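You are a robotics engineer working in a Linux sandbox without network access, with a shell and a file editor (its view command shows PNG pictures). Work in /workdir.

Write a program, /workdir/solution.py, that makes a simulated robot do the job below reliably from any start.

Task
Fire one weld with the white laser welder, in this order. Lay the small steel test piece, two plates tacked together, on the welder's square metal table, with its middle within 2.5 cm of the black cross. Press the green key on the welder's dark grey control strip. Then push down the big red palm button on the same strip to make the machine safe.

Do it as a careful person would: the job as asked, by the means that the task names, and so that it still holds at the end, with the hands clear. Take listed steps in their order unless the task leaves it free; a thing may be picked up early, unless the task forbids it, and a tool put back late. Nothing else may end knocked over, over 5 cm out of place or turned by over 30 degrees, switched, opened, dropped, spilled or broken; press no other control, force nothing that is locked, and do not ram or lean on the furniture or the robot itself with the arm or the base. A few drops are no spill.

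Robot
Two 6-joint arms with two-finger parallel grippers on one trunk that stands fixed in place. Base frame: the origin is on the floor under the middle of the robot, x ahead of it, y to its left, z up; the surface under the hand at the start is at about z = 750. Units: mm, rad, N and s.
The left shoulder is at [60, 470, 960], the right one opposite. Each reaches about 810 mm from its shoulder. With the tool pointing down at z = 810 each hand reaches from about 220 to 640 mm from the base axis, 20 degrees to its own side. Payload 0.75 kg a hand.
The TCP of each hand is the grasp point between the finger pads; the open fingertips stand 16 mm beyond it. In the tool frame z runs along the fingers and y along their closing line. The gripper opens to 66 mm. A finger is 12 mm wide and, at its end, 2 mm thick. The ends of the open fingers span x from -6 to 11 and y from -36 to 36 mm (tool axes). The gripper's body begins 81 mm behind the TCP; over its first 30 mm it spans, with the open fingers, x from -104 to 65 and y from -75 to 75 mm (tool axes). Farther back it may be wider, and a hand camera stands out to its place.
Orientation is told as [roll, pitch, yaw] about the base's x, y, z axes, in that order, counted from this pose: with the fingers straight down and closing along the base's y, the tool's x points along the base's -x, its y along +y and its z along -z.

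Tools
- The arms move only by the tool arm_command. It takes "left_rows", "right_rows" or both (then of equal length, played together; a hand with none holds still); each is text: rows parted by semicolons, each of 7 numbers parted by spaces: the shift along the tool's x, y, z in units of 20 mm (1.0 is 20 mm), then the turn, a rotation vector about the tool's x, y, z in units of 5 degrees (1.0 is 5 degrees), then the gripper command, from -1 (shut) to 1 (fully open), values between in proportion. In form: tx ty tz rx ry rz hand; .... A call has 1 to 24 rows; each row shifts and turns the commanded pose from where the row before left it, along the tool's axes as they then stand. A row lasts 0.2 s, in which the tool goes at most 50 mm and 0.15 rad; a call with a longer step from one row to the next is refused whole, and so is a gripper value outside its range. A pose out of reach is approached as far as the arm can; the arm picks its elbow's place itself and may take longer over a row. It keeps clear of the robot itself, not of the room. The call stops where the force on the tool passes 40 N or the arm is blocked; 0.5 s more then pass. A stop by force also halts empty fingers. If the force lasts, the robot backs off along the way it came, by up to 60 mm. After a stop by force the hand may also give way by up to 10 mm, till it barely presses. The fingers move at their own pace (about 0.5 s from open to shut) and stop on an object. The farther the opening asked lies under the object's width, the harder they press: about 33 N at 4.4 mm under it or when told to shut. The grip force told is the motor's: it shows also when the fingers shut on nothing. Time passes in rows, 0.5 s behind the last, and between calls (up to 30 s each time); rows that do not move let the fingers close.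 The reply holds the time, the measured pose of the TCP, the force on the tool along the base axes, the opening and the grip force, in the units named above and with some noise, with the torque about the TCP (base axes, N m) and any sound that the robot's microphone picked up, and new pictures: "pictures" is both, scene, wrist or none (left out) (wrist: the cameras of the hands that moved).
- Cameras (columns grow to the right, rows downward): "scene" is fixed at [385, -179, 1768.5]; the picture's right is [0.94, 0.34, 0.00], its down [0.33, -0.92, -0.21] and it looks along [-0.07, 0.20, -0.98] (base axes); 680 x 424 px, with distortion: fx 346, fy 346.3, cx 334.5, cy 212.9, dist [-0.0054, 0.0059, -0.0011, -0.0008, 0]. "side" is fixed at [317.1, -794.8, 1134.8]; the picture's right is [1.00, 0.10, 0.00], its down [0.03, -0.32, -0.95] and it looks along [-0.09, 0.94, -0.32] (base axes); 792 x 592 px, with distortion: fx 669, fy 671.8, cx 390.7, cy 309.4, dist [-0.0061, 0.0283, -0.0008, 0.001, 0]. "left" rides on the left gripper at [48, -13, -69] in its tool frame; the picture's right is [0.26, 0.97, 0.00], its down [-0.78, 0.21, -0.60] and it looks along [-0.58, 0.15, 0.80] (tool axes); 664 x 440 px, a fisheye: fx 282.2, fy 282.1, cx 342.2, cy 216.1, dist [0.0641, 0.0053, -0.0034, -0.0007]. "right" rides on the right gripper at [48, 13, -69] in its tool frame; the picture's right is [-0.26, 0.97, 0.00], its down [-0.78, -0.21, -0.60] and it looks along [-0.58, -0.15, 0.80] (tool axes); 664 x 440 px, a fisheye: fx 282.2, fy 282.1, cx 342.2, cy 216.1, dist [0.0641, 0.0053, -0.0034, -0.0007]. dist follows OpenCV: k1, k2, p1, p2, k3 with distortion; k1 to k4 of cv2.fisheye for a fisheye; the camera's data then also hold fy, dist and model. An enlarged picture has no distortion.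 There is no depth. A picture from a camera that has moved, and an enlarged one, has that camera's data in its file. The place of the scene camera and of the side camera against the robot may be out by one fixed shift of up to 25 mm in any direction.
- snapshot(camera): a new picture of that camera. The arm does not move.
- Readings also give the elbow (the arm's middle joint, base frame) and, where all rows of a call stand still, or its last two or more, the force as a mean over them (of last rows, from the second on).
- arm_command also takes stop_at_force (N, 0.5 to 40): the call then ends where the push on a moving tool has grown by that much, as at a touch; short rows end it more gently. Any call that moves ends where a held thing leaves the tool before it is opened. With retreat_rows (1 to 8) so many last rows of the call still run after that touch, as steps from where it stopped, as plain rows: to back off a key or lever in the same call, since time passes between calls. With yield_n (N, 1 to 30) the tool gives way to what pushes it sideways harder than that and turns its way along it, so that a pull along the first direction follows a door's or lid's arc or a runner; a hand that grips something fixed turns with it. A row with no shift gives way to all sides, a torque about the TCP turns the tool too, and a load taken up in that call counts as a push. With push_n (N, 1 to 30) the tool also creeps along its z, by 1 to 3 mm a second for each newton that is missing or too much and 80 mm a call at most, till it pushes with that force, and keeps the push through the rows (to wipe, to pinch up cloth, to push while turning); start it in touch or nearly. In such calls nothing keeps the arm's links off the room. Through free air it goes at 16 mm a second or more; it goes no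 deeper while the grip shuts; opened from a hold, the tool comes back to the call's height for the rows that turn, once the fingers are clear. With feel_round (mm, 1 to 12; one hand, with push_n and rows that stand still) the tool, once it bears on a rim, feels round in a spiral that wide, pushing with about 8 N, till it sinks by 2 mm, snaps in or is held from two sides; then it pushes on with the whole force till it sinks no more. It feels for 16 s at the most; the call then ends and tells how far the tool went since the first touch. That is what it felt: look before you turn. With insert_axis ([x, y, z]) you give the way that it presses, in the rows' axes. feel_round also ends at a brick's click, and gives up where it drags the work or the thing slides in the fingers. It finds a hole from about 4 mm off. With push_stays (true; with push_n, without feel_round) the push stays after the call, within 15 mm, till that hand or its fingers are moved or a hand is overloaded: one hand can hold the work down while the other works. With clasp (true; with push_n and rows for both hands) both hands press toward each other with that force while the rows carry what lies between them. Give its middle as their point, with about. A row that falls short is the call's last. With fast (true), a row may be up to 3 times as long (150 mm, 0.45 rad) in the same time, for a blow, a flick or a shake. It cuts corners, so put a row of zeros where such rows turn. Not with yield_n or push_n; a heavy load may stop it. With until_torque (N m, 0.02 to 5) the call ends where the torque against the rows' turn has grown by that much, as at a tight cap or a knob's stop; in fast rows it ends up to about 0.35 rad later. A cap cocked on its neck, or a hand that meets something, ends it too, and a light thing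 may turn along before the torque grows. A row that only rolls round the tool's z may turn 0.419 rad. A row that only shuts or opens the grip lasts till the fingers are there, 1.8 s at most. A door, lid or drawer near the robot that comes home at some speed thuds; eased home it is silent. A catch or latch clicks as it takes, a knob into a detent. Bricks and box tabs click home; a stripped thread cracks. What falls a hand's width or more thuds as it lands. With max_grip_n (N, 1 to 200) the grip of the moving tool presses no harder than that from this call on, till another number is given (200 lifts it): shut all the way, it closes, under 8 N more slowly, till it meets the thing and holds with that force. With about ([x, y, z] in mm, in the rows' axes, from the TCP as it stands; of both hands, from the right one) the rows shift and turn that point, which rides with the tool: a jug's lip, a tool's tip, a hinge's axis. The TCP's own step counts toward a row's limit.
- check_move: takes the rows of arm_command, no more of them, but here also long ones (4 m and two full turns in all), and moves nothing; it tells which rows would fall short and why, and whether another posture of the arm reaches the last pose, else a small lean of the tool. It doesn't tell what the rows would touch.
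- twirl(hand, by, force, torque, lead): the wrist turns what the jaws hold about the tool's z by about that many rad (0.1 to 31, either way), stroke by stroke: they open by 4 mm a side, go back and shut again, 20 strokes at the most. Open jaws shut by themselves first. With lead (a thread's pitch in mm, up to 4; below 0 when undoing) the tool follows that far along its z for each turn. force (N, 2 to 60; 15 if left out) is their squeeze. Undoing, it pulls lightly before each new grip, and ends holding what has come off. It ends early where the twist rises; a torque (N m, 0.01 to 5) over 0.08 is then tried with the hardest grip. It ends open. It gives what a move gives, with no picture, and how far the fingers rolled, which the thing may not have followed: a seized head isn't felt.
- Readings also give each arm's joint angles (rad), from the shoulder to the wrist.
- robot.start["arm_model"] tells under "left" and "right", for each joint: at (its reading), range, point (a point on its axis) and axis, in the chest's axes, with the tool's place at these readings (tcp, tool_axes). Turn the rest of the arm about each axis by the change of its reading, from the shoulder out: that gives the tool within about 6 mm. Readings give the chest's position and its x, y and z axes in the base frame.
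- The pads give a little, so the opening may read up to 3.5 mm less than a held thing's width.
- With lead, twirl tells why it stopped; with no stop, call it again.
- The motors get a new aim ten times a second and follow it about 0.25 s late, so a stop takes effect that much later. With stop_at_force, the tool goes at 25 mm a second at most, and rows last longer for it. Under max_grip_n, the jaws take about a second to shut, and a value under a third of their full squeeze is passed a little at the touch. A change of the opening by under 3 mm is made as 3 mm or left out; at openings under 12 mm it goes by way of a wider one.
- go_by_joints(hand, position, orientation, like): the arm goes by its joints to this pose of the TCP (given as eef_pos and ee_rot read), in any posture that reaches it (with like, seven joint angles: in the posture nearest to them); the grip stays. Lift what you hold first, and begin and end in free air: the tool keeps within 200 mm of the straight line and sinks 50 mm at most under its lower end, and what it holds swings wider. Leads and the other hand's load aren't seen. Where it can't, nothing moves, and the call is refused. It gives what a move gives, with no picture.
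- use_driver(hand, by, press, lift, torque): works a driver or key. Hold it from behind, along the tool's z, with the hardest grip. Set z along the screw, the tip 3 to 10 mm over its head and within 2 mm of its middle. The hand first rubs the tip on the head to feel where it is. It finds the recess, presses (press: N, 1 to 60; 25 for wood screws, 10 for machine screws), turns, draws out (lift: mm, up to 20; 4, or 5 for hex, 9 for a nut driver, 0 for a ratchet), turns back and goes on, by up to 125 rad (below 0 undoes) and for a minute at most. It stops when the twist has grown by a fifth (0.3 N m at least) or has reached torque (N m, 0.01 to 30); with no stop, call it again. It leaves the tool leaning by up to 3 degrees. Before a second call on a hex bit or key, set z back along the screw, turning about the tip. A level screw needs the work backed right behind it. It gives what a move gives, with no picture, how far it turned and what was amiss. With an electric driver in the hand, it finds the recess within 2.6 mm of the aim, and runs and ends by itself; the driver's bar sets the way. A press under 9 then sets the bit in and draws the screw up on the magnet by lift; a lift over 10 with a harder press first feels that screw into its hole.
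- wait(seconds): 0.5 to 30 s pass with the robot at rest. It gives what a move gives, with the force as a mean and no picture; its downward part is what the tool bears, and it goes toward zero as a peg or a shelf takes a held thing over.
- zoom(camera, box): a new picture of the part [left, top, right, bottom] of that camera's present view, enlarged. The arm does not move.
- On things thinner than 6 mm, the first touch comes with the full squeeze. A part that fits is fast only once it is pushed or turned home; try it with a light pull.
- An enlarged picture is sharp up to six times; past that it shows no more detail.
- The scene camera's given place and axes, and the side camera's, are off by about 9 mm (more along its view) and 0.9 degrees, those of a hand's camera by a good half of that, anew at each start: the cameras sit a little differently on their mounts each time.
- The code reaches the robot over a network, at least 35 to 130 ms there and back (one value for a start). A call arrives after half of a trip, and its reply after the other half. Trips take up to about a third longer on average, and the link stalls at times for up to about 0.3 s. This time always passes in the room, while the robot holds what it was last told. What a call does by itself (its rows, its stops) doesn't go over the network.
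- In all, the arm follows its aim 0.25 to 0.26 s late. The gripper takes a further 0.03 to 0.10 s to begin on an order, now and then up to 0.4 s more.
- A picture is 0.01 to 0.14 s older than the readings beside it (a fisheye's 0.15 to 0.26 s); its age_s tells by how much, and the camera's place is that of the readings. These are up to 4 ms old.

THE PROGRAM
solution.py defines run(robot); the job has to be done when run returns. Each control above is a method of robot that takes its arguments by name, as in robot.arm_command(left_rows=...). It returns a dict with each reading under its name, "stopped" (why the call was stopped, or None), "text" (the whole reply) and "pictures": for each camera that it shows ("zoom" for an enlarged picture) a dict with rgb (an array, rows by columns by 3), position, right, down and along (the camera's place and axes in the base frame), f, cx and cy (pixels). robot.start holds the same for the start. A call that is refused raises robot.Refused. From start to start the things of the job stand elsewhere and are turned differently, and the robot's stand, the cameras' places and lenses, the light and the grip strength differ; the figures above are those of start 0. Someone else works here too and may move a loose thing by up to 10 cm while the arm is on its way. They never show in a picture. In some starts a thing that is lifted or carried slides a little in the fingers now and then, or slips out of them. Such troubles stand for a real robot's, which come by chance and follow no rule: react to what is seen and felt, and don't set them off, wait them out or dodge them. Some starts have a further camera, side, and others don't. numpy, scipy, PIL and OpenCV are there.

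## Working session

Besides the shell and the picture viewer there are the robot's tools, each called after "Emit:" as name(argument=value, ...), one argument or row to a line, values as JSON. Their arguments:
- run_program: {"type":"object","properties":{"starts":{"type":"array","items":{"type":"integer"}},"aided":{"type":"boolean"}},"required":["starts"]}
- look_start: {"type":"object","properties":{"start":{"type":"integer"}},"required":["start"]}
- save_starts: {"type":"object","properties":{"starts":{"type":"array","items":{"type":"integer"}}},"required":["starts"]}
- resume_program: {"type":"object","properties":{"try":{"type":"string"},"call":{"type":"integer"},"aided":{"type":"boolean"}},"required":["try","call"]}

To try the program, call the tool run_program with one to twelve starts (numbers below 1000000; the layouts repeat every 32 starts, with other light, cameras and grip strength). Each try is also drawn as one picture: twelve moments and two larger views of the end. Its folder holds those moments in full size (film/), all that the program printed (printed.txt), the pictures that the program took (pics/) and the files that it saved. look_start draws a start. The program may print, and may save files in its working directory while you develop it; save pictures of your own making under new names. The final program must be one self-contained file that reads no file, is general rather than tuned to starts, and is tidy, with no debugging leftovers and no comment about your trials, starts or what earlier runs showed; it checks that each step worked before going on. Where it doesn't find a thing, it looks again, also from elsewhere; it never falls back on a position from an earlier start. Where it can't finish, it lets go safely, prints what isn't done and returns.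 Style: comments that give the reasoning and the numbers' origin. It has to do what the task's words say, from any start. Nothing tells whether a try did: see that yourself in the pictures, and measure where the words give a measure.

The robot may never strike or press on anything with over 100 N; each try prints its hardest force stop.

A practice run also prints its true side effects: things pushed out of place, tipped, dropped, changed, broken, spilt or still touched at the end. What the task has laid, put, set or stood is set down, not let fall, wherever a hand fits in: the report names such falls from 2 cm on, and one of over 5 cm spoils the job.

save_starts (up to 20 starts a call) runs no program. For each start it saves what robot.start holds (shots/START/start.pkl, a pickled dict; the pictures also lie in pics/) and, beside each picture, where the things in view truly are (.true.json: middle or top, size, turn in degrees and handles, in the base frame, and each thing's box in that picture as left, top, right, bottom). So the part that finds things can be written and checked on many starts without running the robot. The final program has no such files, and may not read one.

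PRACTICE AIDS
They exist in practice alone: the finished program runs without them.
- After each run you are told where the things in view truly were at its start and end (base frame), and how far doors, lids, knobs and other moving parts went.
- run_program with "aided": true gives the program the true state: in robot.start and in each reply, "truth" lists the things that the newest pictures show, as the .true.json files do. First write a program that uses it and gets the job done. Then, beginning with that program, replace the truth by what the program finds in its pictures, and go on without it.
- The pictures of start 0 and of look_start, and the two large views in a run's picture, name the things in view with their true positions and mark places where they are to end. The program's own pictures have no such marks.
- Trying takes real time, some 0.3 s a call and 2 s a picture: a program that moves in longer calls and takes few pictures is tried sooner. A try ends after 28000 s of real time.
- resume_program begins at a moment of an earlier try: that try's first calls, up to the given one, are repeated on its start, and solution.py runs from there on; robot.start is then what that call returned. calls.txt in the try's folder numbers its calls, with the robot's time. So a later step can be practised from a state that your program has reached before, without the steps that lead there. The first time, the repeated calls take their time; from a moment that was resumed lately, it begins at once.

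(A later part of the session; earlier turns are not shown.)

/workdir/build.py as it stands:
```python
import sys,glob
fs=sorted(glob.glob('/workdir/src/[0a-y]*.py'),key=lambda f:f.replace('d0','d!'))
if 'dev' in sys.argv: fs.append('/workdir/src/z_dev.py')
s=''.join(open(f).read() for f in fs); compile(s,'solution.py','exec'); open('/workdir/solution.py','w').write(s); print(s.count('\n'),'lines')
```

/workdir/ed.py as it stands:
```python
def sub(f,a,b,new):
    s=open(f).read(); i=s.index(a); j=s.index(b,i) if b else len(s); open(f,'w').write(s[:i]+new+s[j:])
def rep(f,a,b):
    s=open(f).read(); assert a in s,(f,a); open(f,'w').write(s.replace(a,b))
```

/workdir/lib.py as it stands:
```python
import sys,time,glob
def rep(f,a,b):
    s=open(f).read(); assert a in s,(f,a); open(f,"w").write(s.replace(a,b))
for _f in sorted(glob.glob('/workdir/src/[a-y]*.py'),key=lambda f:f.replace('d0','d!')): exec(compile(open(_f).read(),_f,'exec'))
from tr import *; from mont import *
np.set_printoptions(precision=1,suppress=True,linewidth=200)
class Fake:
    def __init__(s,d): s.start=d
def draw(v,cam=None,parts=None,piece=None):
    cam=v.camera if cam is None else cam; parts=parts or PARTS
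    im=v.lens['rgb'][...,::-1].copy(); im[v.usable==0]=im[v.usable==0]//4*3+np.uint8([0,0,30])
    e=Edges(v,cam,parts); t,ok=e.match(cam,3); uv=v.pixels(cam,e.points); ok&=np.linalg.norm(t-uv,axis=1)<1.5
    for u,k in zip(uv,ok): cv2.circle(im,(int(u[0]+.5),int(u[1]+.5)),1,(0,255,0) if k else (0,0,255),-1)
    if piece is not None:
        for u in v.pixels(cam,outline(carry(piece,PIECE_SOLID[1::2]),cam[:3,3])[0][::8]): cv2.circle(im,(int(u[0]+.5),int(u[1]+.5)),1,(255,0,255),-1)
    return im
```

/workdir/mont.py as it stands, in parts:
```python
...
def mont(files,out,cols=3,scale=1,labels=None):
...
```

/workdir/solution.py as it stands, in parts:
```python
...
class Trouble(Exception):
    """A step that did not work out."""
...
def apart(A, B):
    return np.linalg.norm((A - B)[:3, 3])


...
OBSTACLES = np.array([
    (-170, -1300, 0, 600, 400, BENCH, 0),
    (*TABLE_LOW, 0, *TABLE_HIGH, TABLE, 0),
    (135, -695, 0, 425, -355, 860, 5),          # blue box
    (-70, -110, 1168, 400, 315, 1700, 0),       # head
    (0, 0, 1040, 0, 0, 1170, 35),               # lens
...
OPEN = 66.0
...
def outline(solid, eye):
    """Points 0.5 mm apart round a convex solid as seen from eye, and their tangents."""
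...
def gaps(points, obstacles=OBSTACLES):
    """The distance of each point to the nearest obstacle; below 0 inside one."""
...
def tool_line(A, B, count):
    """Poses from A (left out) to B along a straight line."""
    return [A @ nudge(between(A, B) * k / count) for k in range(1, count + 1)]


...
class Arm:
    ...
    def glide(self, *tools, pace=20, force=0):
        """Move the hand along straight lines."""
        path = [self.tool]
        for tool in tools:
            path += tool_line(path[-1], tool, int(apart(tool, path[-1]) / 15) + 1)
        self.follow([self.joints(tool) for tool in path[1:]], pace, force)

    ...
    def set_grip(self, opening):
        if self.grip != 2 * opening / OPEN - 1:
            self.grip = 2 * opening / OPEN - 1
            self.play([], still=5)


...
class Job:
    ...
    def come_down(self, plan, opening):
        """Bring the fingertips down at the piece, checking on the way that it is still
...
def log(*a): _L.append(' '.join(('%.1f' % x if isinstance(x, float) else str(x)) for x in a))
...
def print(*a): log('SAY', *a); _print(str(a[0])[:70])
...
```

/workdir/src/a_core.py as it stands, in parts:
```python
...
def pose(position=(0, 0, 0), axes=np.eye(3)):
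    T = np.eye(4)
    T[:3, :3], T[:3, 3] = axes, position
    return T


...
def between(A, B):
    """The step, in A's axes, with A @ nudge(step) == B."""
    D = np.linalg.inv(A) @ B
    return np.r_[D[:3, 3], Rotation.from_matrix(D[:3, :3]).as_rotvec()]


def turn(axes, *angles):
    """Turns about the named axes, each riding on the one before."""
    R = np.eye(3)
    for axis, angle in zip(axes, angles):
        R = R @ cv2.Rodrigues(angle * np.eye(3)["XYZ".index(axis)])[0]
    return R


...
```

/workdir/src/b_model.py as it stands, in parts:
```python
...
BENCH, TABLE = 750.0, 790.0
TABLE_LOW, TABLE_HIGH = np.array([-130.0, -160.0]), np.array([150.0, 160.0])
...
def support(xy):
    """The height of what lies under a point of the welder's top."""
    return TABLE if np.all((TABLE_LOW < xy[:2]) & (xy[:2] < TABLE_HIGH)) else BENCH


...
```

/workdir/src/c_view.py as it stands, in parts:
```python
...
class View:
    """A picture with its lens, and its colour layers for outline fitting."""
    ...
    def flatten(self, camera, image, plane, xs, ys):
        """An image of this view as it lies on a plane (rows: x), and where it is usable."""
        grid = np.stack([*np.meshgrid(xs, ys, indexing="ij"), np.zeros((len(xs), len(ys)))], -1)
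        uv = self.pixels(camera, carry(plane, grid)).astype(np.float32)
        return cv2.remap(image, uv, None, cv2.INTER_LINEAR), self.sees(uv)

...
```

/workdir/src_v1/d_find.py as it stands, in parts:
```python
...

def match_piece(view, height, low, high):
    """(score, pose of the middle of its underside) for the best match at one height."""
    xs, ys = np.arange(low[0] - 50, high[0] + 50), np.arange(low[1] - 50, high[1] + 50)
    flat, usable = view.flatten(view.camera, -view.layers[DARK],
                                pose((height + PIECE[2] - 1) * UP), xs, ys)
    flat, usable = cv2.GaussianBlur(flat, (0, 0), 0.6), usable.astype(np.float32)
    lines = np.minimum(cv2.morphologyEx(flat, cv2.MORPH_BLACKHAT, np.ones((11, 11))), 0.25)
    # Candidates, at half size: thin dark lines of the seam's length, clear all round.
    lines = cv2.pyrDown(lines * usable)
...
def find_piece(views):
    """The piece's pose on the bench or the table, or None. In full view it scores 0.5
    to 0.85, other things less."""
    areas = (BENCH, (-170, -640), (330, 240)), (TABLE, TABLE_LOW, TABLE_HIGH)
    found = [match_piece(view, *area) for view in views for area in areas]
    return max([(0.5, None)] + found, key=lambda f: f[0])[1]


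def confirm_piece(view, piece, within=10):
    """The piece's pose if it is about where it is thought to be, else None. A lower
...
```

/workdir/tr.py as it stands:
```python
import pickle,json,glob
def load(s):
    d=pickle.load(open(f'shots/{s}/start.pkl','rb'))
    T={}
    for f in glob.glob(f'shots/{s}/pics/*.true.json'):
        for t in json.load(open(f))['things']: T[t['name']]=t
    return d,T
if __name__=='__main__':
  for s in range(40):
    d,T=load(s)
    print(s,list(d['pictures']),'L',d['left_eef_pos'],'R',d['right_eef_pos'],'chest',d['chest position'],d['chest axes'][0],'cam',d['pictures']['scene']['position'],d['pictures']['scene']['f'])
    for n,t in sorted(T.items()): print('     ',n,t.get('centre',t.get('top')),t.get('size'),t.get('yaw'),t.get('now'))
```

```bash
cd /workdir && cat > exp_drop.py <<'E'

_pp0 = Job.pick_and_place
def _pp(s, plan):
    if getattr(s, 'dropped', 0): return _pp0(s, plan)
    x = round(s.robot.start['pictures']['scene']['position'][0]); D = _D[min(_D, key=lambda k: abs(k - x))]
    arm, hold = plan.arm, plan.hold
    s.come_down(plan, OPEN); arm.set_grip(0)
    poses = [T for A, B in zip(plan.way, plan.way[1:-1]) for T in tool_line(A, B, int(apart(A, B) / 2 + 1))]
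    edge = lambda T: -gaps(T[None, :3, 3] * (1, 1, 0) + (0, 0, 400), OBSTACLES[1:2])[0]
    k = next(i for i, T in enumerate(poses) if edge(T) > D)
    arm.glide(plan.way[0] @ hold); arm.glide(*[T @ hold for T in poses[k % 8:k + 1:8]])
    s.dropped = arm.holding
    arm.set_grip(OPEN); arm.set_grip(0); log('DROP', D)
    arm.glide(*[T @ hold for T in poses[k::8]])
    raise Trouble('dropped %d' % D)
Job.pick_and_place = _pp
Job.fire_weld = Job.make_safe = lambda s: True
_ps0 = Job.persist
Job.persist = lambda s, a, n: _ps0(s, a, min(n, 5))
E
python3 - <<'E' >> exp_drop.py
from tr import *
print('_D =',{round(load(s)[0]['pictures']['scene']['position'][0]):D for s,D in ((7,-28),(17,-10),(18,10),(27,60))})
E
tail -1 exp_drop.py; python3 build.py dev && cat exp_drop.py >> solution.py
```

```text
_D = {630: -28, -56: -10, 452: 10, -32: 60}
1352 lines
```

Emit:
run_program(
  starts=[7,17,18,27],
  aided=true,
)

```text
start 7: the program ran to its end; ended at 123 s after 59 calls; force stops 0; side effects: none; picture: runs/022_start7/film.png
truly, at the start (base frame, mm): tacked steel coupon middle [456.0, 132.0, 754.0], turned -90.0 degrees; laser welder table top [470.0, 350.0, 790.0], turned -90.0 degrees; laser welder weld key middle [380.0, -70.0, 756.0], slid to -0.0 (shut 0.0, open 4.0); laser welder emergency stop middle [380.0, -350.0, 774.0], slid to 0.0 (shut 0.0, open 8.0); laser welder main switch middle [380.0, 50.0, 761.0], turned to 90.0 degrees (shut 0.0, open 90.0)
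truly, at the end (base frame, mm): tacked steel coupon middle [470.0, 351.0, 794.0], turned -124.0 degrees; laser welder table top [470.0, 350.0, 790.0], turned -90.0 degrees; laser welder weld key middle [380.0, -70.0, 756.0], slid to -0.0 (shut 0.0, open 4.0); laser welder emergency stop middle [380.0, -350.0, 774.0], slid to 0.0 (shut 0.0, open 8.0); scanner turntable power switch middle [337.0, -642.0, 742.0], turned to -0.0 degrees (shut 0.0, open 50.0); laser welder main switch middle [380.0, 50.0, 761.0], turned to 90.0 degrees (shut 0.0, open 90.0)
truly, parts that move: laser welder weld key slides from 0 (shut) to 4 (open) mm: -0 at the start, -0 to -0 on the way, -0 at the end; laser welder emergency stop slides from 0 (shut) to 8 (open) mm: 0 at the start, 0 to 0 on the way, 0 at the end; laser welder main switch turns from 0 (shut) to 90 (open) degrees: 90 at the start, 90 to 90 on the way, 90 at the end; scanner turntable power switch turns from 0 (shut) to 50 (open) degrees: -0 at the start, -0 to -0 on the way, -0 at the end
Trying again: dropped -28
Done: the piece lies on the cross, one weld is fired, the machine is s

start 17: the program ran to its end; ended at 139 s after 79 calls; force stops 0; side effects: none; picture: runs/022_start17/film.png
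truly, at the start (base frame, mm): tacked steel coupon middle [429.0, 141.0, 754.0], turned -90.0 degrees; laser welder table top [370.0, 350.0, 790.0], turned -90.0 degrees; laser welder weld key middle [280.0, -70.0, 756.0], slid to -0.0 (shut 0.0, open 4.0); laser welder emergency stop middle [280.0, -350.0, 774.0], slid to 0.0 (shut 0.0, open 8.0); laser welder main switch middle [280.0, 50.0, 761.0], turned to 90.0 degrees (shut 0.0, open 90.0)
truly, at the end (base frame, mm): tacked steel coupon middle [372.0, 349.0, 794.0], turned -135.0 degrees; laser welder table top [370.0, 350.0, 790.0], turned -90.0 degrees; laser welder weld key middle [280.0, -70.0, 756.0], slid to -0.0 (shut 0.0, open 4.0); laser welder emergency stop middle [280.0, -350.0, 774.0], slid to 0.0 (shut 0.0, open 8.0); laser welder main switch middle [280.0, 50.0, 761.0], turned to 90.0 degrees (shut 0.0, open 90.0); scanner turntable power switch middle [237.0, -642.0, 742.0], turned to -0.0 degrees (shut 0.0, open 50.0)
truly, parts that move: laser welder weld key slides from 0 (shut) to 4 (open) mm: -0 at the start, -0 to -0 on the way, -0 at the end; laser welder emergency stop slides from 0 (shut) to 8 (open) mm: 0 at the start, 0 to 0 on the way, 0 at the end; laser welder main switch turns from 0 (shut) to 90 (open) degrees: 90 at the start, 90 to 90 on the way, 90 at the end; scanner turntable power switch turns from 0 (shut) to 50 (open) degrees: -0 at the start, -0 to -0 on the way, -0 at the end; scanner turntable platter turns from 0 (shut) to 360 (open) degrees: 0 at the start, 0 to 0 on the way, 0 at the end
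Trying again: stopped in row 4 (left hand): the held thing left the to
Trying again: dropped -10
Done: the piece lies on the cross, one weld is fired, the machine is s

start 18: the program ran to its end; ended at 123 s after 62 calls; force stops 0; side effects: none; picture: runs/022_start18/film.png
truly, at the start (base frame, mm): tacked steel coupon middle [413.0, 108.0, 754.0], turned -90.0 degrees; laser welder table top [520.0, 350.0, 790.0], turned -90.0 degrees; laser welder weld key middle [430.0, -70.0, 756.0], slid to -0.0 (shut 0.0, open 4.0); laser welder emergency stop middle [430.0, -350.0, 774.0], slid to 0.0 (shut 0.0, open 8.0); laser welder main switch middle [430.0, 50.0, 761.0], turned to 90.0 degrees (shut 0.0, open 90.0)
truly, at the end (base frame, mm): tacked steel coupon middle [524.0, 348.0, 794.0], turned -97.0 degrees; laser welder table top [520.0, 350.0, 790.0], turned -90.0 degrees; laser welder weld key middle [430.0, -70.0, 756.0], slid to -0.0 (shut 0.0, open 4.0); laser welder emergency stop middle [430.0, -350.0, 774.0], slid to 0.0 (shut 0.0, open 8.0); scanner turntable power switch middle [387.0, -642.0, 742.0], turned to -0.0 degrees (shut 0.0, open 50.0); laser welder main switch middle [430.0, 50.0, 761.0], turned to 90.0 degrees (shut 0.0, open 90.0); scanner turntable platter middle [520.0, -730.0, 782.0], turned to 0.0 degrees (shut 0.0, open 360.0)
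truly, parts that move: laser welder weld key slides from 0 (shut) to 4 (open) mm: -0 at the start, -0 to -0 on the way, -0 at the end; laser welder emergency stop slides from 0 (shut) to 8 (open) mm: 0 at the start, 0 to 0 on the way, 0 at the end; laser welder main switch turns from 0 (shut) to 90 (open) degrees: 90 at the start, 90 to 90 on the way, 90 at the end; scanner turntable power switch turns from 0 (shut) to 50 (open) degrees: -0 at the start, -0 to -0 on the way, -0 at the end; scanner turntable platter turns from 0 (shut) to 360 (open) degrees: 0 at the start, 0 to 0 on the way, 0 at the end
Trying again: dropped 10
Trying again: the piece is not where it was
Done: the piece lies on the cross, one weld is fired, the machine is s

start 27: the program ran to its end; ended at 133 s after 68 calls; force stops 0; side effects: none; picture: runs/022_start27/film.png
truly, at the start (base frame, mm): tacked steel coupon middle [355.0, 149.0, 754.0], turned -90.0 degrees; laser welder table top [420.0, 350.0, 790.0], turned -90.0 degrees; laser welder weld key middle [330.0, -70.0, 756.0], slid to -0.0 (shut 0.0, open 4.0); laser welder emergency stop middle [330.0, -350.0, 774.0], slid to 0.0 (shut 0.0, open 8.0); laser welder main switch middle [330.0, 50.0, 761.0], turned to 90.0 degrees (shut 0.0, open 90.0)
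truly, at the end (base frame, mm): tacked steel coupon middle [421.0, 352.0, 794.0], turned -106.0 degrees; laser welder table top [420.0, 350.0, 790.0], turned -90.0 degrees; laser welder weld key middle [330.0, -70.0, 756.0], slid to -0.0 (shut 0.0, open 4.0); laser welder emergency stop middle [330.0, -350.0, 774.0], slid to 0.0 (shut 0.0, open 8.0); laser welder main switch middle [330.0, 50.0, 761.0], turned to 90.0 degrees (shut 0.0, open 90.0); scanner turntable power switch middle [287.0, -642.0, 742.0], turned to -0.0 degrees (shut 0.0, open 50.0)
truly, parts that move: laser welder weld key slides from 0 (shut) to 4 (open) mm: -0 at the start, -0 to -0 on the way, -0 at the end; laser welder emergency stop slides from 0 (shut) to 8 (open) mm: 0 at the start, 0 to 0 on the way, 0 at the end; laser welder main switch turns from 0 (shut) to 90 (open) degrees: 90 at the start, 90 to 90 on the way, 90 at the end; scanner turntable power switch turns from 0 (shut) to 50 (open) degrees: -0 at the start, -0 to -0 on the way, -0 at the end
Trying again: the piece is not where it was
Trying again: dropped 60
Done: the piece lies on the cross, one weld is fired, the machine is s
```

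```bash
cd /workdir && for s in 7 17 18 27; do echo == $s; sed -n '/DROP/,$p' runs/022_start$s/log.txt | grep "PLAN\|SLIDE\|SAY\|TRUTH\|UNCONF\|match\|TOUCH" | sed "s/\[('weld.*//; s/  */ /g" | uniq | awk '!seen[$0]++' | cut -c1-100 | head -14; done; grep -h "held thing left" runs/0*/log.txt | grep tips | sed 's/lead.*//' | awk '{$1=$1};1' | cut -c1-70 | paste - - 
```

```text
== 7
SAY Trying again: dropped -28
 TRUTH [ -50. -227. 754.] -75.0 
 match 6 0.37 (([-82.6, 69. , 790. ]), 0.0)
 match scene 0.82 (([ -50.3, -226.6, 750. ]), 104.5)
 match scene 0.34 (([-19.2, -2.2, 790. ]), 97.5)
 PLAN left cost 10.0 lean -24.0 z [-0.1 0.4 -0.9] off 0.0 spin -50.0 via [ 0. -0.] el 0.85 [48. 11.]
 match 8 0.78 (([ -50.4, -226.2, 750. ]), 105.0)
 match 9 0.74 (([ -50.2, -227.1, 750. ]), 102.9)
 TOUCH 1.9 miss [-0.5 1.2] [ 0.1 0.5 -0.3]
 TRUTH [ 3. -3. 815.] -124.0 
 match 10 0.47 (([ 1.7, -3.5, 812.6]), 59.5)
 TOUCH 1.4 miss [0.6 0.2] [-0.3 0.1 -0.3]
 TRUTH [ 0. 1. 794.] -124.0 
 match 11 0.77 (([ 0.2, 2. , 790. ]), 57.0)
== 17
SAY Trying again: dropped -10
 TOUCH 5.6 miss [ 0.8 -0.6] [-0.2 -0. -0.2]
 TRUTH [-22. -31. 794.] -135.0 
 match 10 0.69 (([-26.2, -32.2, 790. ]), 46.1)
 PLAN left cost 4.2 lean -28.0 z [ 0.3 0.3 -0.9] off 0.0 spin -0.0 via [ 0. -0.] el 2.25 [ 51. 127.]
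 match 12 0.69 (([-26.4, -33. , 790. ]), 45.7)
 match 13 0.68 (([-23.2, -34.1, 790. ]), 48.0)
 TOUCH 1.4 miss [-0.8 0.8] [ 0.3 0.1 -1.1]
 TRUTH [ 4. 0. 816.] -136.0 
 match 14 0.48 (([ 1.6, -1.3, 813.6]), 46.1)
 TOUCH 1.8 miss [ 0.6 -1.7] [-0.4 -0.3 -0.8]
 TRUTH [ 2. -1. 794.] -135.0 
 match 15 0.76 (([ 2.9, -0.3, 790. ]), 44.3)
SAY Done: the piece lies on the cross, one weld is fired, the machine is stopped.
== 18
SAY Trying again: dropped 10
 TRUTH [ -68. -149. 794.] -95.0 
 match 6 0.47 (([ -52.7, -179.6, 750. ]), 177.7)
 match 6 0.49 (([ -66.2, -104.6, 790. ]), 79.6)
 match scene 0.36 (([-155.5, 97. , 750. ]), 55.3)
 match scene 0.50 (([ -69.4, -146.3, 790. ]), 87.7)
 PLAN left cost 4.2 lean -28.0 z [ 0. 0.5 -0.9] off 0.0 spin -0.0 via [ 0. -0.] el 1.17 [ 66. 201.]
 match 8 0.76 (([ -70.2, -149. , 790. ]), 87.0)
 TRUTH [-34. -85. 794.] -95.0 
 UNCONFIRMED 9
 UNCONFIRMED 10
SAY Trying again: the piece is not where it was
 match 11 0.56 (([ -42.3, -123.1, 790. ]), 82.2)
 match scene 0.69 (([-35. , -82.1, 790. ]), 83.1)
== 27
SAY Trying again: dropped 60
 TRUTH [ -8. -100. 794.] -107.0 
 match 13 0.76 (([ -13.7, -100.6, 790. ]), 73.2)
 match scene 0.41 (([-98.6, 115.7, 790. ]), 144.1)
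 PLAN left cost 4.2 lean -28.0 z [ 0.1 0.4 -0.9] off 0.0 spin 0.0 via [-0. 0.] el 1.63 [ 63. 168.]
 match 15 0.77 (([-11.1, -99.5, 790. ]), 73.9)
 match 16 0.68 (([ -13.2, -100.4, 790. ]), 72.0)
 TOUCH 2.4 miss [ 0.1 -0.7] [-0.1 -0. -1. ]
 TRUTH [ 5. 0. 814.] -106.0 
 match 17 0.58 (([ 4. , -1.6, 812.1]), 73.4)
 TOUCH 2.2 miss [ 1. -0.7] [-0.2 0. -0.7]
 TRUTH [ 1. 2. 794.] -106.0 
 match 18 0.76 (([ 0.2, 2.9, 790. ]), 72.9)
SAY Done: the piece lies on the cross, one weld is fired, the machine is stopped.
26 t 58.0 l follow<glide tips [ 25.1 -336.6 772.7]	44 t 88.4 l follow<glide tips [ 72.9 -245.5 793.5]
42 t 101.0 l follow<glide tips [ -39.7 -137.4 820. ]	63 t 140.5 l follow<glide tips [ -7.8 -213. 779.1]
82 t 169.7 l follow<glide tips [ -6.2 -219. 780.1]	49 t 106.5 l follow<glide tips [ 58.7 -280.5 781.4]
66 t 138.5 l follow<glide tips [ -10.2 -342.2 778.3]	91 t 189.8 l creep<touch_down tips [ -1.8 -3. 808.7]
20 t 40.9 l follow<glide tips [ 7.8 -380.3 781. ]	27 t 55.7 l creep<touch_down tips [ 4.4 0.1 801.8]
17 t 37.9 l follow<glide tips [ 58.6 -218.5 779.5]	
```

```bash
cd /workdir && export OMP_NUM_THREADS=1 && cat > t26.py <<'E'
from lib import *
import re,os
num=lambda s:[float(x) for x in re.findall(r'-?\d+\.?\d*',s)]
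runs=sorted(r for r in glob.glob('runs/0*') if int(r[5:8])>=11 and os.path.exists(r+'/views.pkl'))[int(sys.argv[1])::2]
out=[]; cur={}
ps0=piece_scores; calls=[]
def piece_scores(flat,usable,places):
    s=ps0(flat,usable,places); calls.append((flat,usable,places[s.argmax()],s.max())); return s
for r in runs:
    V=pickle.load(open(r+'/views.pkl','rb')); tr={}; last=None
    for l in open(r+'/log.txt'):
        if 'TRUTH [' in l: last=num(l.split('[(')[0])[:4]
        if 'LOOK' in l and 'True' in l: tr[int(l.split()[1])]=last
    for k,(lens,cam,us,pc,st) in enumerate(V):
        t=tr.get(k) if st else tr.get(k-1)
        if t is None or t[2] not in (754,794) or (st and (st[2]<60 or (st[0]=='right' and k>1))): continue
        v=View(lens); v.camera=cam; v.usable=us
        for h,lo,hi in ((BENCH,(-170,-640),(330,240)),(TABLE,TABLE_LOW,TABLE_HIGH)):
            calls.clear(); match_piece(v,h,lo,hi)
            for flat,usable,p,s in calls[2::3]:
                m=np.array([lo[0]-50+p[0],lo[1]-50+p[1],h])
                if s<.3 or support(m)!=h or not np.all((lo<m[:2])&(m[:2]<hi)): continue
                M=cv2.getRotationMatrix2D((float(p[1]),float(p[0])),-np.degrees(p[2]),1); M[:,2]+=np.array([45,80])-p[1::-1]
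                out.append((r[5:],k,st is None,m,np.hypot(*(m[:2]-t[:2]))+abs(h+4-t[2]),s,cv2.warpAffine(flat,M,(91,161)),cv2.warpAffine(usable,M,(91,161))))
pickle.dump(out,open('v/cand%s.pkl'%sys.argv[1],'wb')); print(len(runs),len(out))
E
timeout 570 python3 t26.py 0 & timeout 570 python3 t26.py 1; wait
```

```text
21 0
21 0
```

```bash
cd /workdir && export OMP_NUM_THREADS=1 && sed -i 's/^for r in runs:/import lib; lib.piece_scores=piece_scores\nfor r in runs:/' t26.py && (timeout 570 python3 t26.py 0 & timeout 570 python3 t26.py 1; wait) && cat > t27.py <<'E'
from lib import *
C=pickle.load(open('v/cand0.pkl','rb'))+pickle.load(open('v/cand1.pkl','rb'))
best={}
for c in C:
    if c[4]<9 and c[5]>best.get(c[:2],[0]*6)[5]: best[c[:2]]=c
T=sorted(best.values(),key=lambda c:c[5]); F=sorted([c for c in C if c[4]>15],key=lambda c:-c[5])
if __name__=='__main__':
  print(len(T),np.percentile([c[5] for c in T],[1,5,10,25,50])*100,len(F),[('%.2f'%c[5],round(c[4])) for c in F[:25]])
  im=lambda c:cv2.cvtColor((np.clip((np.exp(c[6])-.15)*200,0,255)*(.3+.7*c[7])).astype(np.uint8),8)
  S=F[:14]+T[:28]; mont([im(c) for c in S],'v/m.png',14,1,['%.2f'%c[5] for c in S])
E
python3 t27.py
```

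```text
21 711
21 737
381 [33.9 45.8 54.6 65.  72.3] 1054 [('0.67', 40), ('0.67', 40), ('0.65', 40), ('0.63', 39), ('0.62', 40), ('0.61', 39), ('0.61', 40), ('0.60', 39), ('0.60', 39), ('0.60', 39), ('0.60', 40), ('0.60', 41), ('0.59', 39), ('0.59', 40), ('0.59', 40), ('0.59', 40), ('0.59', 40), ('0.59', 39), ('0.58', 41), ('0.58', 40), ('0.58', 39), ('0.58', 39), ('0.58', 38), ('0.58', 40), ('0.57', 40)]
```

View /workdir/v/m.png

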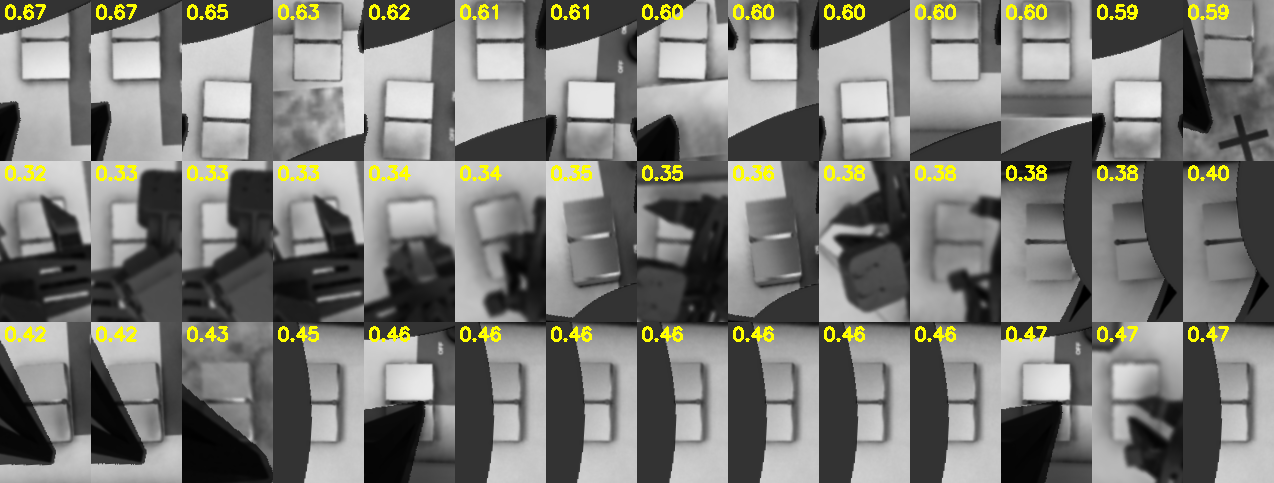

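```bash
cd /workdir && export OMP_NUM_THREADS=1 && cat > t28.py <<'E'
from t27 import *
def feats(c):
    flat,usable=c[6],c[7]
    def at(along,across,image=flat):
        along,across=np.broadcast_arrays(along,across); return ndimage.map_coordinates(image,[80+along,45+across],order=1)
    def busy(values):
        swing=np.maximum(np.ptp(values,axis=0)-.015,0); return swing/(swing+.08)
    across,along=np.linspace(-22,22,10),np.arange(7,36,7.)
    depth=np.minimum(at(-6,across),at(6,across))-at(0,across)
    seam=(depth/(abs(depth)+.1)*at(0,across,usable)).mean()
    ends=np.array([-30.,30]); ov=np.maximum(np.minimum(at(-6,ends),at(6,ends))-at(0,ends),0); seam-=.5*(ov/(ov+.2)).mean()
    E=np.zeros((2,3));U=E.copy();P=E.copy();PU=E.copy()
    for i,h in enumerate((-1,1)):
        u=at(h*40,across,usable); E[i,0]=(busy([at(h*a,across) for a in (37.5,39.7,42)])*u).mean(); U[i,0]=u.mean(); p=busy([at(h*a,.7*across) for a in (26,28,30.5)]); P[i,0]=p.mean(); PU[i,0]=(p*at(h*28,.7*across,usable)).mean()
        for j,s in ((1,-1),(2,1)):
            u=at(h*along,s*25,usable); E[i,j]=(busy([at(h*along,s*b) for b in (22.5,24.7,27)])*u).mean(); U[i,j]=u.mean(); p=busy([at(h*along,s*b) for b in (12,14,16.5)]); P[i,j]=p.mean(); PU[i,j]=(p*at(h*along,s*14,usable)).mean()
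    return max(seam,0),E,U,P,PU
fT=[feats(c) for c in T]; fF=[feats(c) for c in F]
w=np.array([.5,.25,.25]); w3=np.ones(3)/3
V={'old':lambda s,E,U,P,PU:((E-P)@w).mean(),
'oldPU':lambda s,E,U,P,PU:((E-PU)@w).mean(),
'min':lambda s,E,U,P,PU:((E-PU)@w3).min(),
'min+.2':lambda s,E,U,P,PU:((E-PU+.2*(1-U))@w3).min(),
'min+.3':lambda s,E,U,P,PU:((E-PU+.3*(1-U))@w3).min(),
'geo6':lambda s,E,U,P,PU:np.exp(np.log(np.maximum(E-PU+.2*(1-U),.03)).mean()),
'low3':lambda s,E,U,P,PU:np.sort((E-PU+.25*(1-U)).ravel())[:3].mean(),
'low3b':lambda s,E,U,P,PU:np.sort((E+.25*(1-U)).ravel())[:3].mean()-PU.mean(),
'low4b':lambda s,E,U,P,PU:np.sort((E+.25*(1-U)).ravel())[:4].mean()-PU.mean(),
}
for n,f in V.items():
    t=np.array([np.sqrt(x[0]*max(f(*x),0)) for x in fT]); g=np.array([np.sqrt(x[0]*max(f(*x),0)) for x in fF]); gs=np.sort(g)[::-1]
    print('%-7s'%n,'true',np.percentile(t,[2,5,10,25,50])*100,'false',gs[[0,1,2,5,10,30,100]]*100,'miss@top3 %d'%(t<gs[2]).sum(),'@30 %d'%(t<gs[30]).sum())
E
python3 t28.py
```

```text
old     true [35.9 44.7 54.2 64.7 71.3] false [66.8 66.5 64.3 61.1 59.7 56.5 53. ] miss@top3 95 @30 49
oldPU   true [35.9 46.1 54.9 64.7 71.3] false [66.8 66.5 64.3 61.1 59.9 56.6 53.5] miss@top3 94 @30 48
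min     true [23.  34.6 44.7 59.2 67. ] false [53.3 52.8 48.5 47.3 46.3 42.8 36.2] miss@top3 47 @30 29
min+.2  true [26.9 40.5 49.4 60.2 67.1] false [53.3 53.  49.7 47.8 46.7 44.  36.9] miss@top3 40 @30 27
min+.3  true [26.9 40.5 51.2 60.4 67.2] false [53.3 53.1 53.  48.5 47.4 44.2 38.1] miss@top3 52 @30 24
geo6    true [33.4 45.8 51.6 62.9 70.7] false [56.6 55.4 54.7 52.8 50.4 45.  39.5] miss@top3 52 @30 18
low3    true [20.7 38.6 41.1 56.5 64.6] false [51.4 51.3 51.2 47.3 43.9 38.9 28.8] miss@top3 73 @30 21
low3b   true [28.4 39.1 44.7 57.5 68.2] false [52.2 51.9 50.6 47.5 44.6 39.5 30.4] miss@top3 63 @30 25
low4b   true [31.5 43.2 48.6 60.8 69.8] false [60.4 60.3 58.3 56.6 53.5 47.5 41.5] miss@top3 81 @30 35
```

```bash
cd /workdir && export OMP_NUM_THREADS=1 && cat >> t28.py <<'E'
print()
for n,f in V.items():
    B={}
    for c,x,ok in [(c,x,1) for c,x in zip(T,fT)]+[(c,x,0) for c,x in zip(F,fF)]:
        s=np.sqrt(x[0]*max(f(*x),0))
        if s>B.get(c[:2],(0,))[0]: B[c[:2]]=(s,ok,c)
    print('%-7s'%n,[(th,sum(1 for s,ok,c in B.values() if s>th and ok),sum(1 for s,ok,c in B.values() if s>th and not ok)) for th in (.36,.4,.45,.5)])
    if n=='min+.2': S=sorted([b for b in B.values() if not b[1]],key=lambda b:-b[0])[:14]+sorted([b for b in B.values() if b[1]],key=lambda b:b[0])[:28]
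im=lambda c:cv2.cvtColor((np.clip((np.exp(c[6])-.15)*200,0,255)*(.3+.7*c[7])).astype(np.uint8),8)
mont([im(b[2]) for b in S],'v/m.png',14,1,['%.2f'%b[0] for b in S])
E
python3 t28.py | tail -9
```

```text
old     [(0.36, 368, 53), (0.4, 363, 37), (0.45, 355, 25), (0.5, 347, 14)]
oldPU   [(0.36, 372, 49), (0.4, 368, 33), (0.45, 367, 21), (0.5, 352, 12)]
min     [(0.36, 359, 28), (0.4, 357, 19), (0.45, 340, 12), (0.5, 328, 2)]
min+.2  [(0.36, 364, 26), (0.4, 364, 17), (0.45, 353, 10), (0.5, 339, 0)]
min+.3  [(0.36, 364, 30), (0.4, 364, 19), (0.45, 355, 10), (0.5, 349, 0)]
geo6    [(0.36, 370, 23), (0.4, 366, 11), (0.45, 363, 1), (0.5, 347, 0)]
low3    [(0.36, 362, 3), (0.4, 353, 0), (0.45, 331, 0), (0.5, 315, 0)]
low3b   [(0.36, 367, 2), (0.4, 351, 1), (0.45, 340, 0), (0.5, 320, 0)]
low4b   [(0.36, 370, 22), (0.4, 368, 12), (0.45, 352, 0), (0.5, 336, 0)]
```

View /workdir/v/m.png

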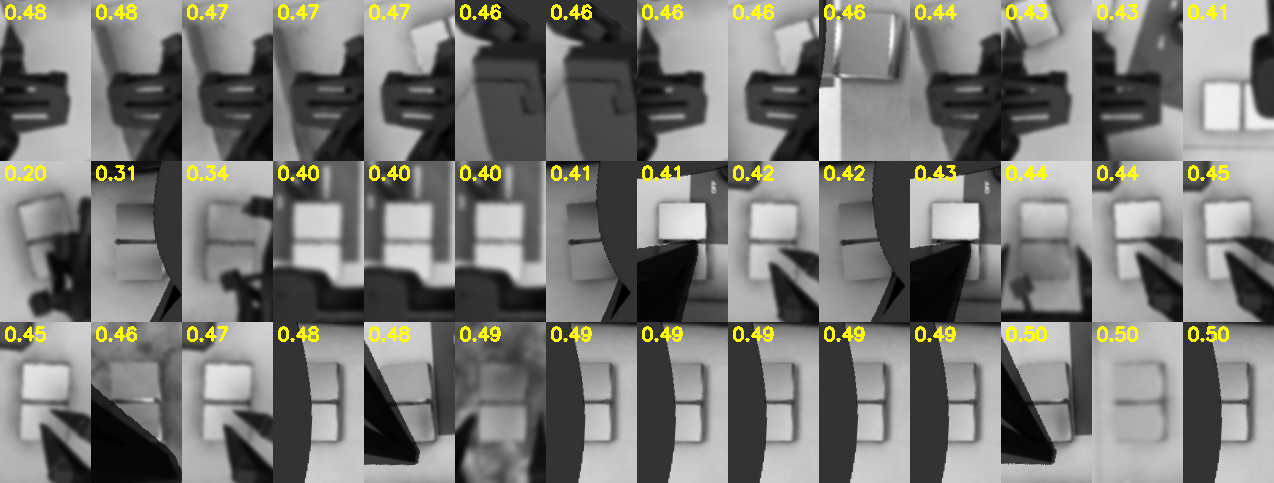

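```bash
cd /workdir && export OMP_NUM_THREADS=1 && python3 - <<'E'
from ed import *
f='src/d_find.py'
sub(f,"    def busy(values):","def match_piece(",'''    def busy(line, outward):
        """How much the brightness changes across a line, from 0 to 1."""
        values = [at(*(line + step * outward).T) for step in (-2.5, -0.3, 2)]
        swing = np.maximum(np.ptp(values, axis=0) - 0.015, 0)
        return (swing / (swing + 0.08) * at(*line.T, usable)).mean(1)

    def groove(across):
        return np.minimum(at(-6, across), at(6, across)) - at(0, across)

    across = np.linspace(-22, 22, 10)
    depth, overrun = groove(across), np.maximum(groove([-30.0, 30.0]), 0)
    seam = ((depth / (np.abs(depth) + 0.1) * at(0, across, usable)).mean(1)
            - 0.5 * (overrun / (overrun + 0.2)).mean(1))
    # Each plate needs all its three outer edges, or an end's shadow passes for the seam.
    rim = 1
    for a, b, outward in (((40, -18), (40, 18), (1, 0)), ((7, 25), (35, 25), (0, 1)),
                          ((7, -25), (35, -25), (0, -1))):
        for plate in (-1, 1):
            line, out = plate * np.linspace(a, b, 7), plate * np.array(outward)
            hidden = 1 - at(*line.T, usable).mean(1)
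            rim *= np.maximum(busy(line, out) - busy(line - 11 * out, out) + 0.2 * hidden, 0.03)
    return np.sqrt(np.maximum(seam, 0) * rim ** (1 / 6))


''')
rep(f,"max([(0.5, None)]","max([(0.48, None)]")
E
cat > t29.py <<'E'
from lib import *
import re,os
num=lambda s:[float(x) for x in re.findall(r'-?\d+\.?\d*',s)]
runs=sorted(r for r in glob.glob('runs/0*') if int(r[5:8])>=11 and os.path.exists(r+'/views.pkl'))[int(sys.argv[1])::2]
out=[]
for r in runs:
    V=pickle.load(open(r+'/views.pkl','rb')); tr={}; last=None
    for l in open(r+'/log.txt'):
        if 'TRUTH [' in l: last=num(l.split('[(')[0])[:4]
        if 'LOOK' in l and 'True' in l: tr[int(l.split()[1])]=last
    for k,(lens,cam,us,pc,st) in enumerate(V):
        t=tr.get(k) if st else tr.get(k-1)
        if t is None or (st and (st[2]<45 or (st[0]=='right' and k>1))): continue
        v=View(lens); v.camera=cam; v.usable=us
        P=pose((t[0],t[1],t[2]-4),turn('Z',np.radians(t[3]))); lying=t[2] in (754,794)
        c=confirm_piece(v,P); f=find_piece([v]) if lying else None
        out.append((r[5:],k,'scene' if st is None else 'wrist' if lying else 'held',None if c is None else between(P,c),None if f is None else apart(f,P),None if pc is None else between(P,pc)))
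pickle.dump(out,open('v/res%s.pkl'%sys.argv[1],'wb'))
E
(timeout 570 python3 t29.py 0 & timeout 570 python3 t29.py 1; wait); cat > t30.py <<'E'
from lib import *
R=pickle.load(open('v/res0.pkl','rb'))+pickle.load(open('v/res1.pkl','rb'))
for kind in ('scene','wrist','held'):
    r=[x for x in R if x[2]==kind]; c=np.abs([x[3] for x in r if x[3] is not None]); f=np.array([x[4] for x in r if x[4] is not None])
    print(kind,len(r),'confirmed',len(c),'along',np.percentile(c[:,0],[50,95,100]),'across',np.percentile(c[:,1],[50,95,100]),'yaw',np.degrees(np.percentile(c[:,5],[50,95,100])),'found',(f<10).sum(),'false',[(x[:2],round(x[4])) for x in r if x[4] and x[4]>10])
print('held, confirmed before',sum(x[5] is not None for x in R if x[2]=='held'))
E
python3 t30.py
```

```text
scene 176 confirmed 118 along [0.8 2.2 2.7] across [1.  3.5 4.4] yaw [0.5 2.9 5.8] found 110 false [(('013_start12', 11), 34)]
wrist 322 confirmed 258 along [0.6 2.5 6. ] across [0.9 4.4 6.2] yaw [0.7 3.1 5.3] found 245 false []
held 36 confirmed 36 along [0.4 1.7 2.4] across [1.6 3.4 3.8] yaw [0.7 3.6 4. ] found 0 false []
held, confirmed before 36
```

```bash
cd /workdir && export OMP_NUM_THREADS=1 && cat > t31.py <<'E'
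from lib import *
import re
num=lambda s:[float(x) for x in re.findall(r'-?\d+\.?\d*',s)]
R=pickle.load(open('v/res0.pkl','rb'))+pickle.load(open('v/res1.pkl','rb'))
r=[x for x in R if x[2]=='wrist' and x[3] is not None and x[5] is not None and np.hypot(*x[5][:2])<12]
print(len(r),'new',np.percentile([abs(x[3][1]) for x in r],[50,90,95,100]),'old',np.percentile([abs(x[5][1]) for x in r],[50,90,95,100]))
def patch(run,k):
    V=pickle.load(open('runs/'+run+'/views.pkl','rb')); tr={}
    for l in open('runs/'+run+'/log.txt'):
        if 'TRUTH [' in l: last=num(l.split('[(')[0])[:4]
        if 'LOOK' in l and int(l.split()[1])>0: tr[int(l.split()[1])]=last
    lens,cam,us,pc,st=V[k]; t=tr[k] if st else tr[k-1]; v=View(lens); P=pose((t[0],t[1],t[2]+3),turn('Z',np.radians(t[3])))
    f=v.flatten(cam,v.grey,P,np.arange(-50,50,.4),np.arange(-36,36,.4))[0]; im=cv2.cvtColor(np.clip(f*200,0,255).astype(np.uint8),8)
    im[25:226:5,[27,152]]=im[[25,225],27:153:5]=(0,0,255); return im
S=sorted([x for x in R if x[2]=='wrist' and x[3] is not None],key=lambda x:-abs(x[3][1]))[:20]
mont([patch(*x[:2]) for x in S]+[patch('013_start12',11)],'v/m.png',7,1,['%s %d %.0f'%(x[0][1:].replace('_start',':'),x[1],x[3][1]) for x in S]+['f'])
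E
python3 t31.py
```

```text
241 new [0.9 3.  4.4 6.2] old [0.6 2.  3.1 6.3]
```

View /workdir/v/m.png

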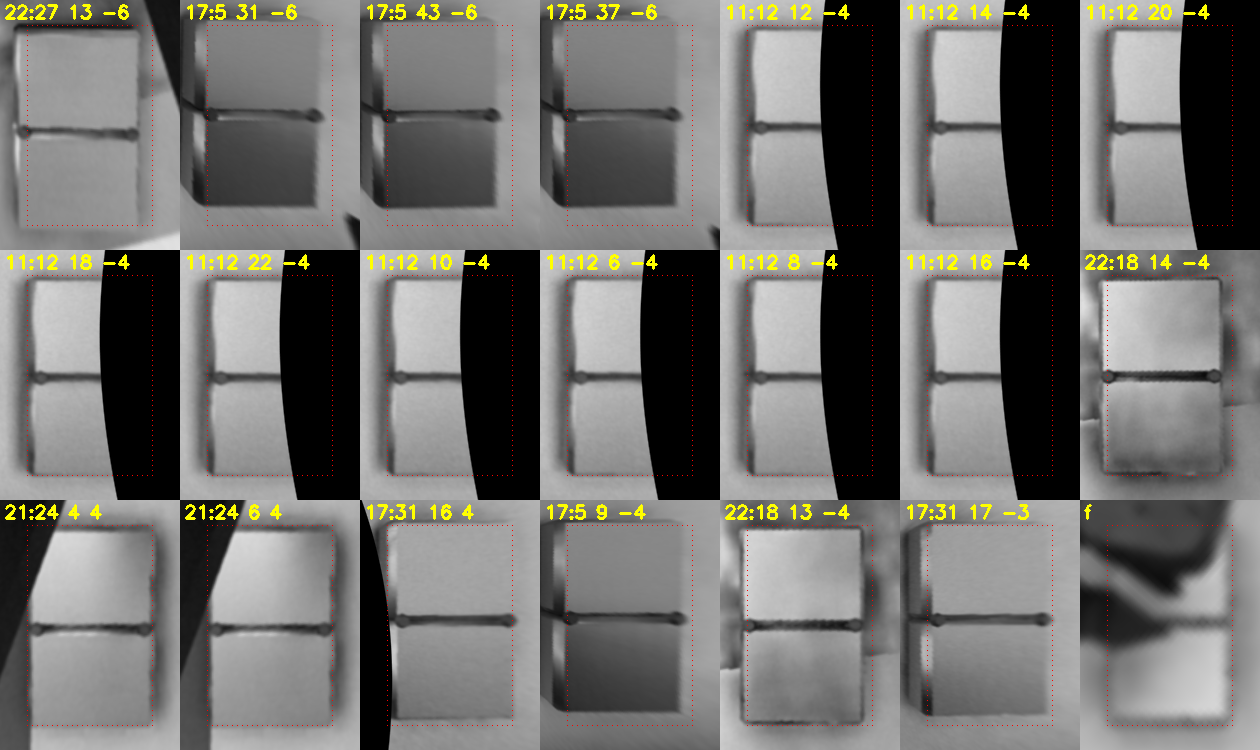

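```bash
cd /workdir && export OMP_NUM_THREADS=1 && python3 - <<'E'
s=open('t29.py').read()
s=s.replace("out=[]\n","""out=[]
src=open('src/d_find.py').read(); src=src[src.index('def piece_scores'):src.index('def match_piece')]
VAR=['(-2.5, -0.3, 2)','(-3, -1, 1)','(-3.5, -1.5, 0.5)','(-3.5, -2, -0.5, 1)','(-3, -1.5, 0)']; FN=[]
for x in VAR: exec(src.replace(VAR[0],x)); FN.append(piece_scores)
import lib
""")
s=s[:s.index("        c=confirm_piece")]+"""        row=[]
        for fn in FN:
            lib.piece_scores=fn; sc,c=match_piece(v,P[2,3],P[:2,3]-10,P[:2,3]+10); row.append((sc,np.nan if c is None else (np.linalg.inv(P)@c)[1,3]))
        out.append(('scene' if st is None else 'wrist' if lying else 'held',row))
pickle.dump((VAR,out),open('v/var%s.pkl'%sys.argv[1],'wb'))
"""
open('t32.py','w').write(s)
E
(timeout 570 python3 t32.py 0 & timeout 570 python3 t32.py 1; wait); python3 - <<'E'
import pickle,numpy as np
np.set_printoptions(precision=1,suppress=True)
V,a=pickle.load(open('v/var0.pkl','rb')); a+=pickle.load(open('v/var1.pkl','rb'))[1]
for kind in ('scene','wrist','held'):
    X=np.array([r for k,r in a if k==kind])
    for i,v in enumerate(V):
        ok=X[:,i,0]>.36; print(kind,v,ok.sum(),(X[:,i,0]>.48).sum(),np.percentile(X[ok,i,0],[10,50])*100,np.percentile(abs(X[ok,i,1]),[50,90,95,100]))
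E
```

```text
scene (-2.5, -0.3, 2) 118 111 [52.5 71.8] [1.  2.6 3.5 4.4]
scene (-3, -1, 1) 119 112 [52.1 74.4] [0.6 2.  2.5 7.6]
scene (-3.5, -1.5, 0.5) 119 112 [53.5 76.1] [0.5 1.6 2.2 7.3]
scene (-3.5, -2, -0.5, 1) 119 112 [53.8 76.2] [0.5 1.7 2.6 7.6]
scene (-3, -1.5, 0) 118 111 [51.9 74.1] [0.5 1.7 2.4 6.8]
wrist (-2.5, -0.3, 2) 258 249 [55.6 72.5] [0.9 3.  4.4 6.2]
wrist (-3, -1, 1) 257 250 [54.7 72.7] [1.  2.  4.3 6.1]
wrist (-3.5, -1.5, 0.5) 257 240 [53.9 72.1] [0.7 1.6 2.6 5.8]
wrist (-3.5, -2, -0.5, 1) 257 248 [55.2 72.3] [0.7 2.  3.9 6.1]
wrist (-3, -1.5, 0) 257 238 [49.7 72.4] [0.5 1.6 2.7 5.7]
held (-2.5, -0.3, 2) 36 25 [44.4 51.3] [1.6 3.2 3.4 3.8]
held (-3, -1, 1) 36 31 [47.1 53.9] [1.1 2.9 3.2 3.8]
held (-3.5, -1.5, 0.5) 35 31 [48.1 54.1] [1.4 2.9 3.3 3.8]
held (-3.5, -2, -0.5, 1) 36 30 [46.8 52.5] [1.2 2.8 3.1 3.8]
held (-3, -1.5, 0) 35 35 [51.2 58. ] [1.4 2.1 2.5 2.9]
```

```bash
cd /workdir && export OMP_NUM_THREADS=1 && python3 - <<'E'
from ed import *
rep('src/d_find.py','''        """How much the brightness changes across a line, from 0 to 1."""
        values = [at(*(line + step * outward).T) for step in (-2.5, -0.3, 2)]''','''        """How much the brightness changes at a line, from 0 to 1. The plates' edges are
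        rounded, so they show a little inside the outline."""
        values = [at(*(line + step * outward).T) for step in (-3.5, -1.5, 0.5)]''')
rep('exp_drop.py',"arm.set_grip(OPEN); arm.set_grip(0); log('DROP', D)\n    arm.glide(*[T @ hold for T in poses[k::8]])","arm.set_grip(OPEN); log('DROP', D)\n    arm.glide(*[T @ hold for T in poses[k::8]]); arm.set_grip(0)")
rep('exp_drop.py',"{630: -28, -56: -10, 452: 10, -32: 60}","{630: -18, -56: -10, 452: -4, -32: 60}")
E
python3 build.py dev && cat exp_drop.py >> solution.py; (timeout 570 python3 t29.py 0 & timeout 570 python3 t29.py 1; wait); python3 t30.py
```

```text
1356 lines
scene 176 confirmed 118 along [0.9 2.2 2.8] across [0.5 2.2 3. ] yaw [0.2 2.7 6.1] found 111 false []
wrist 322 confirmed 257 along [0.7 2.5 5.9] across [0.7 2.6 5.8] yaw [0.7 2.7 5.9] found 244 false []
held 36 confirmed 35 along [0.7 1.9 2.4] across [1.4 3.3 3.8] yaw [1.1 2.3 2.9] found 0 false []
held, confirmed before 36
```

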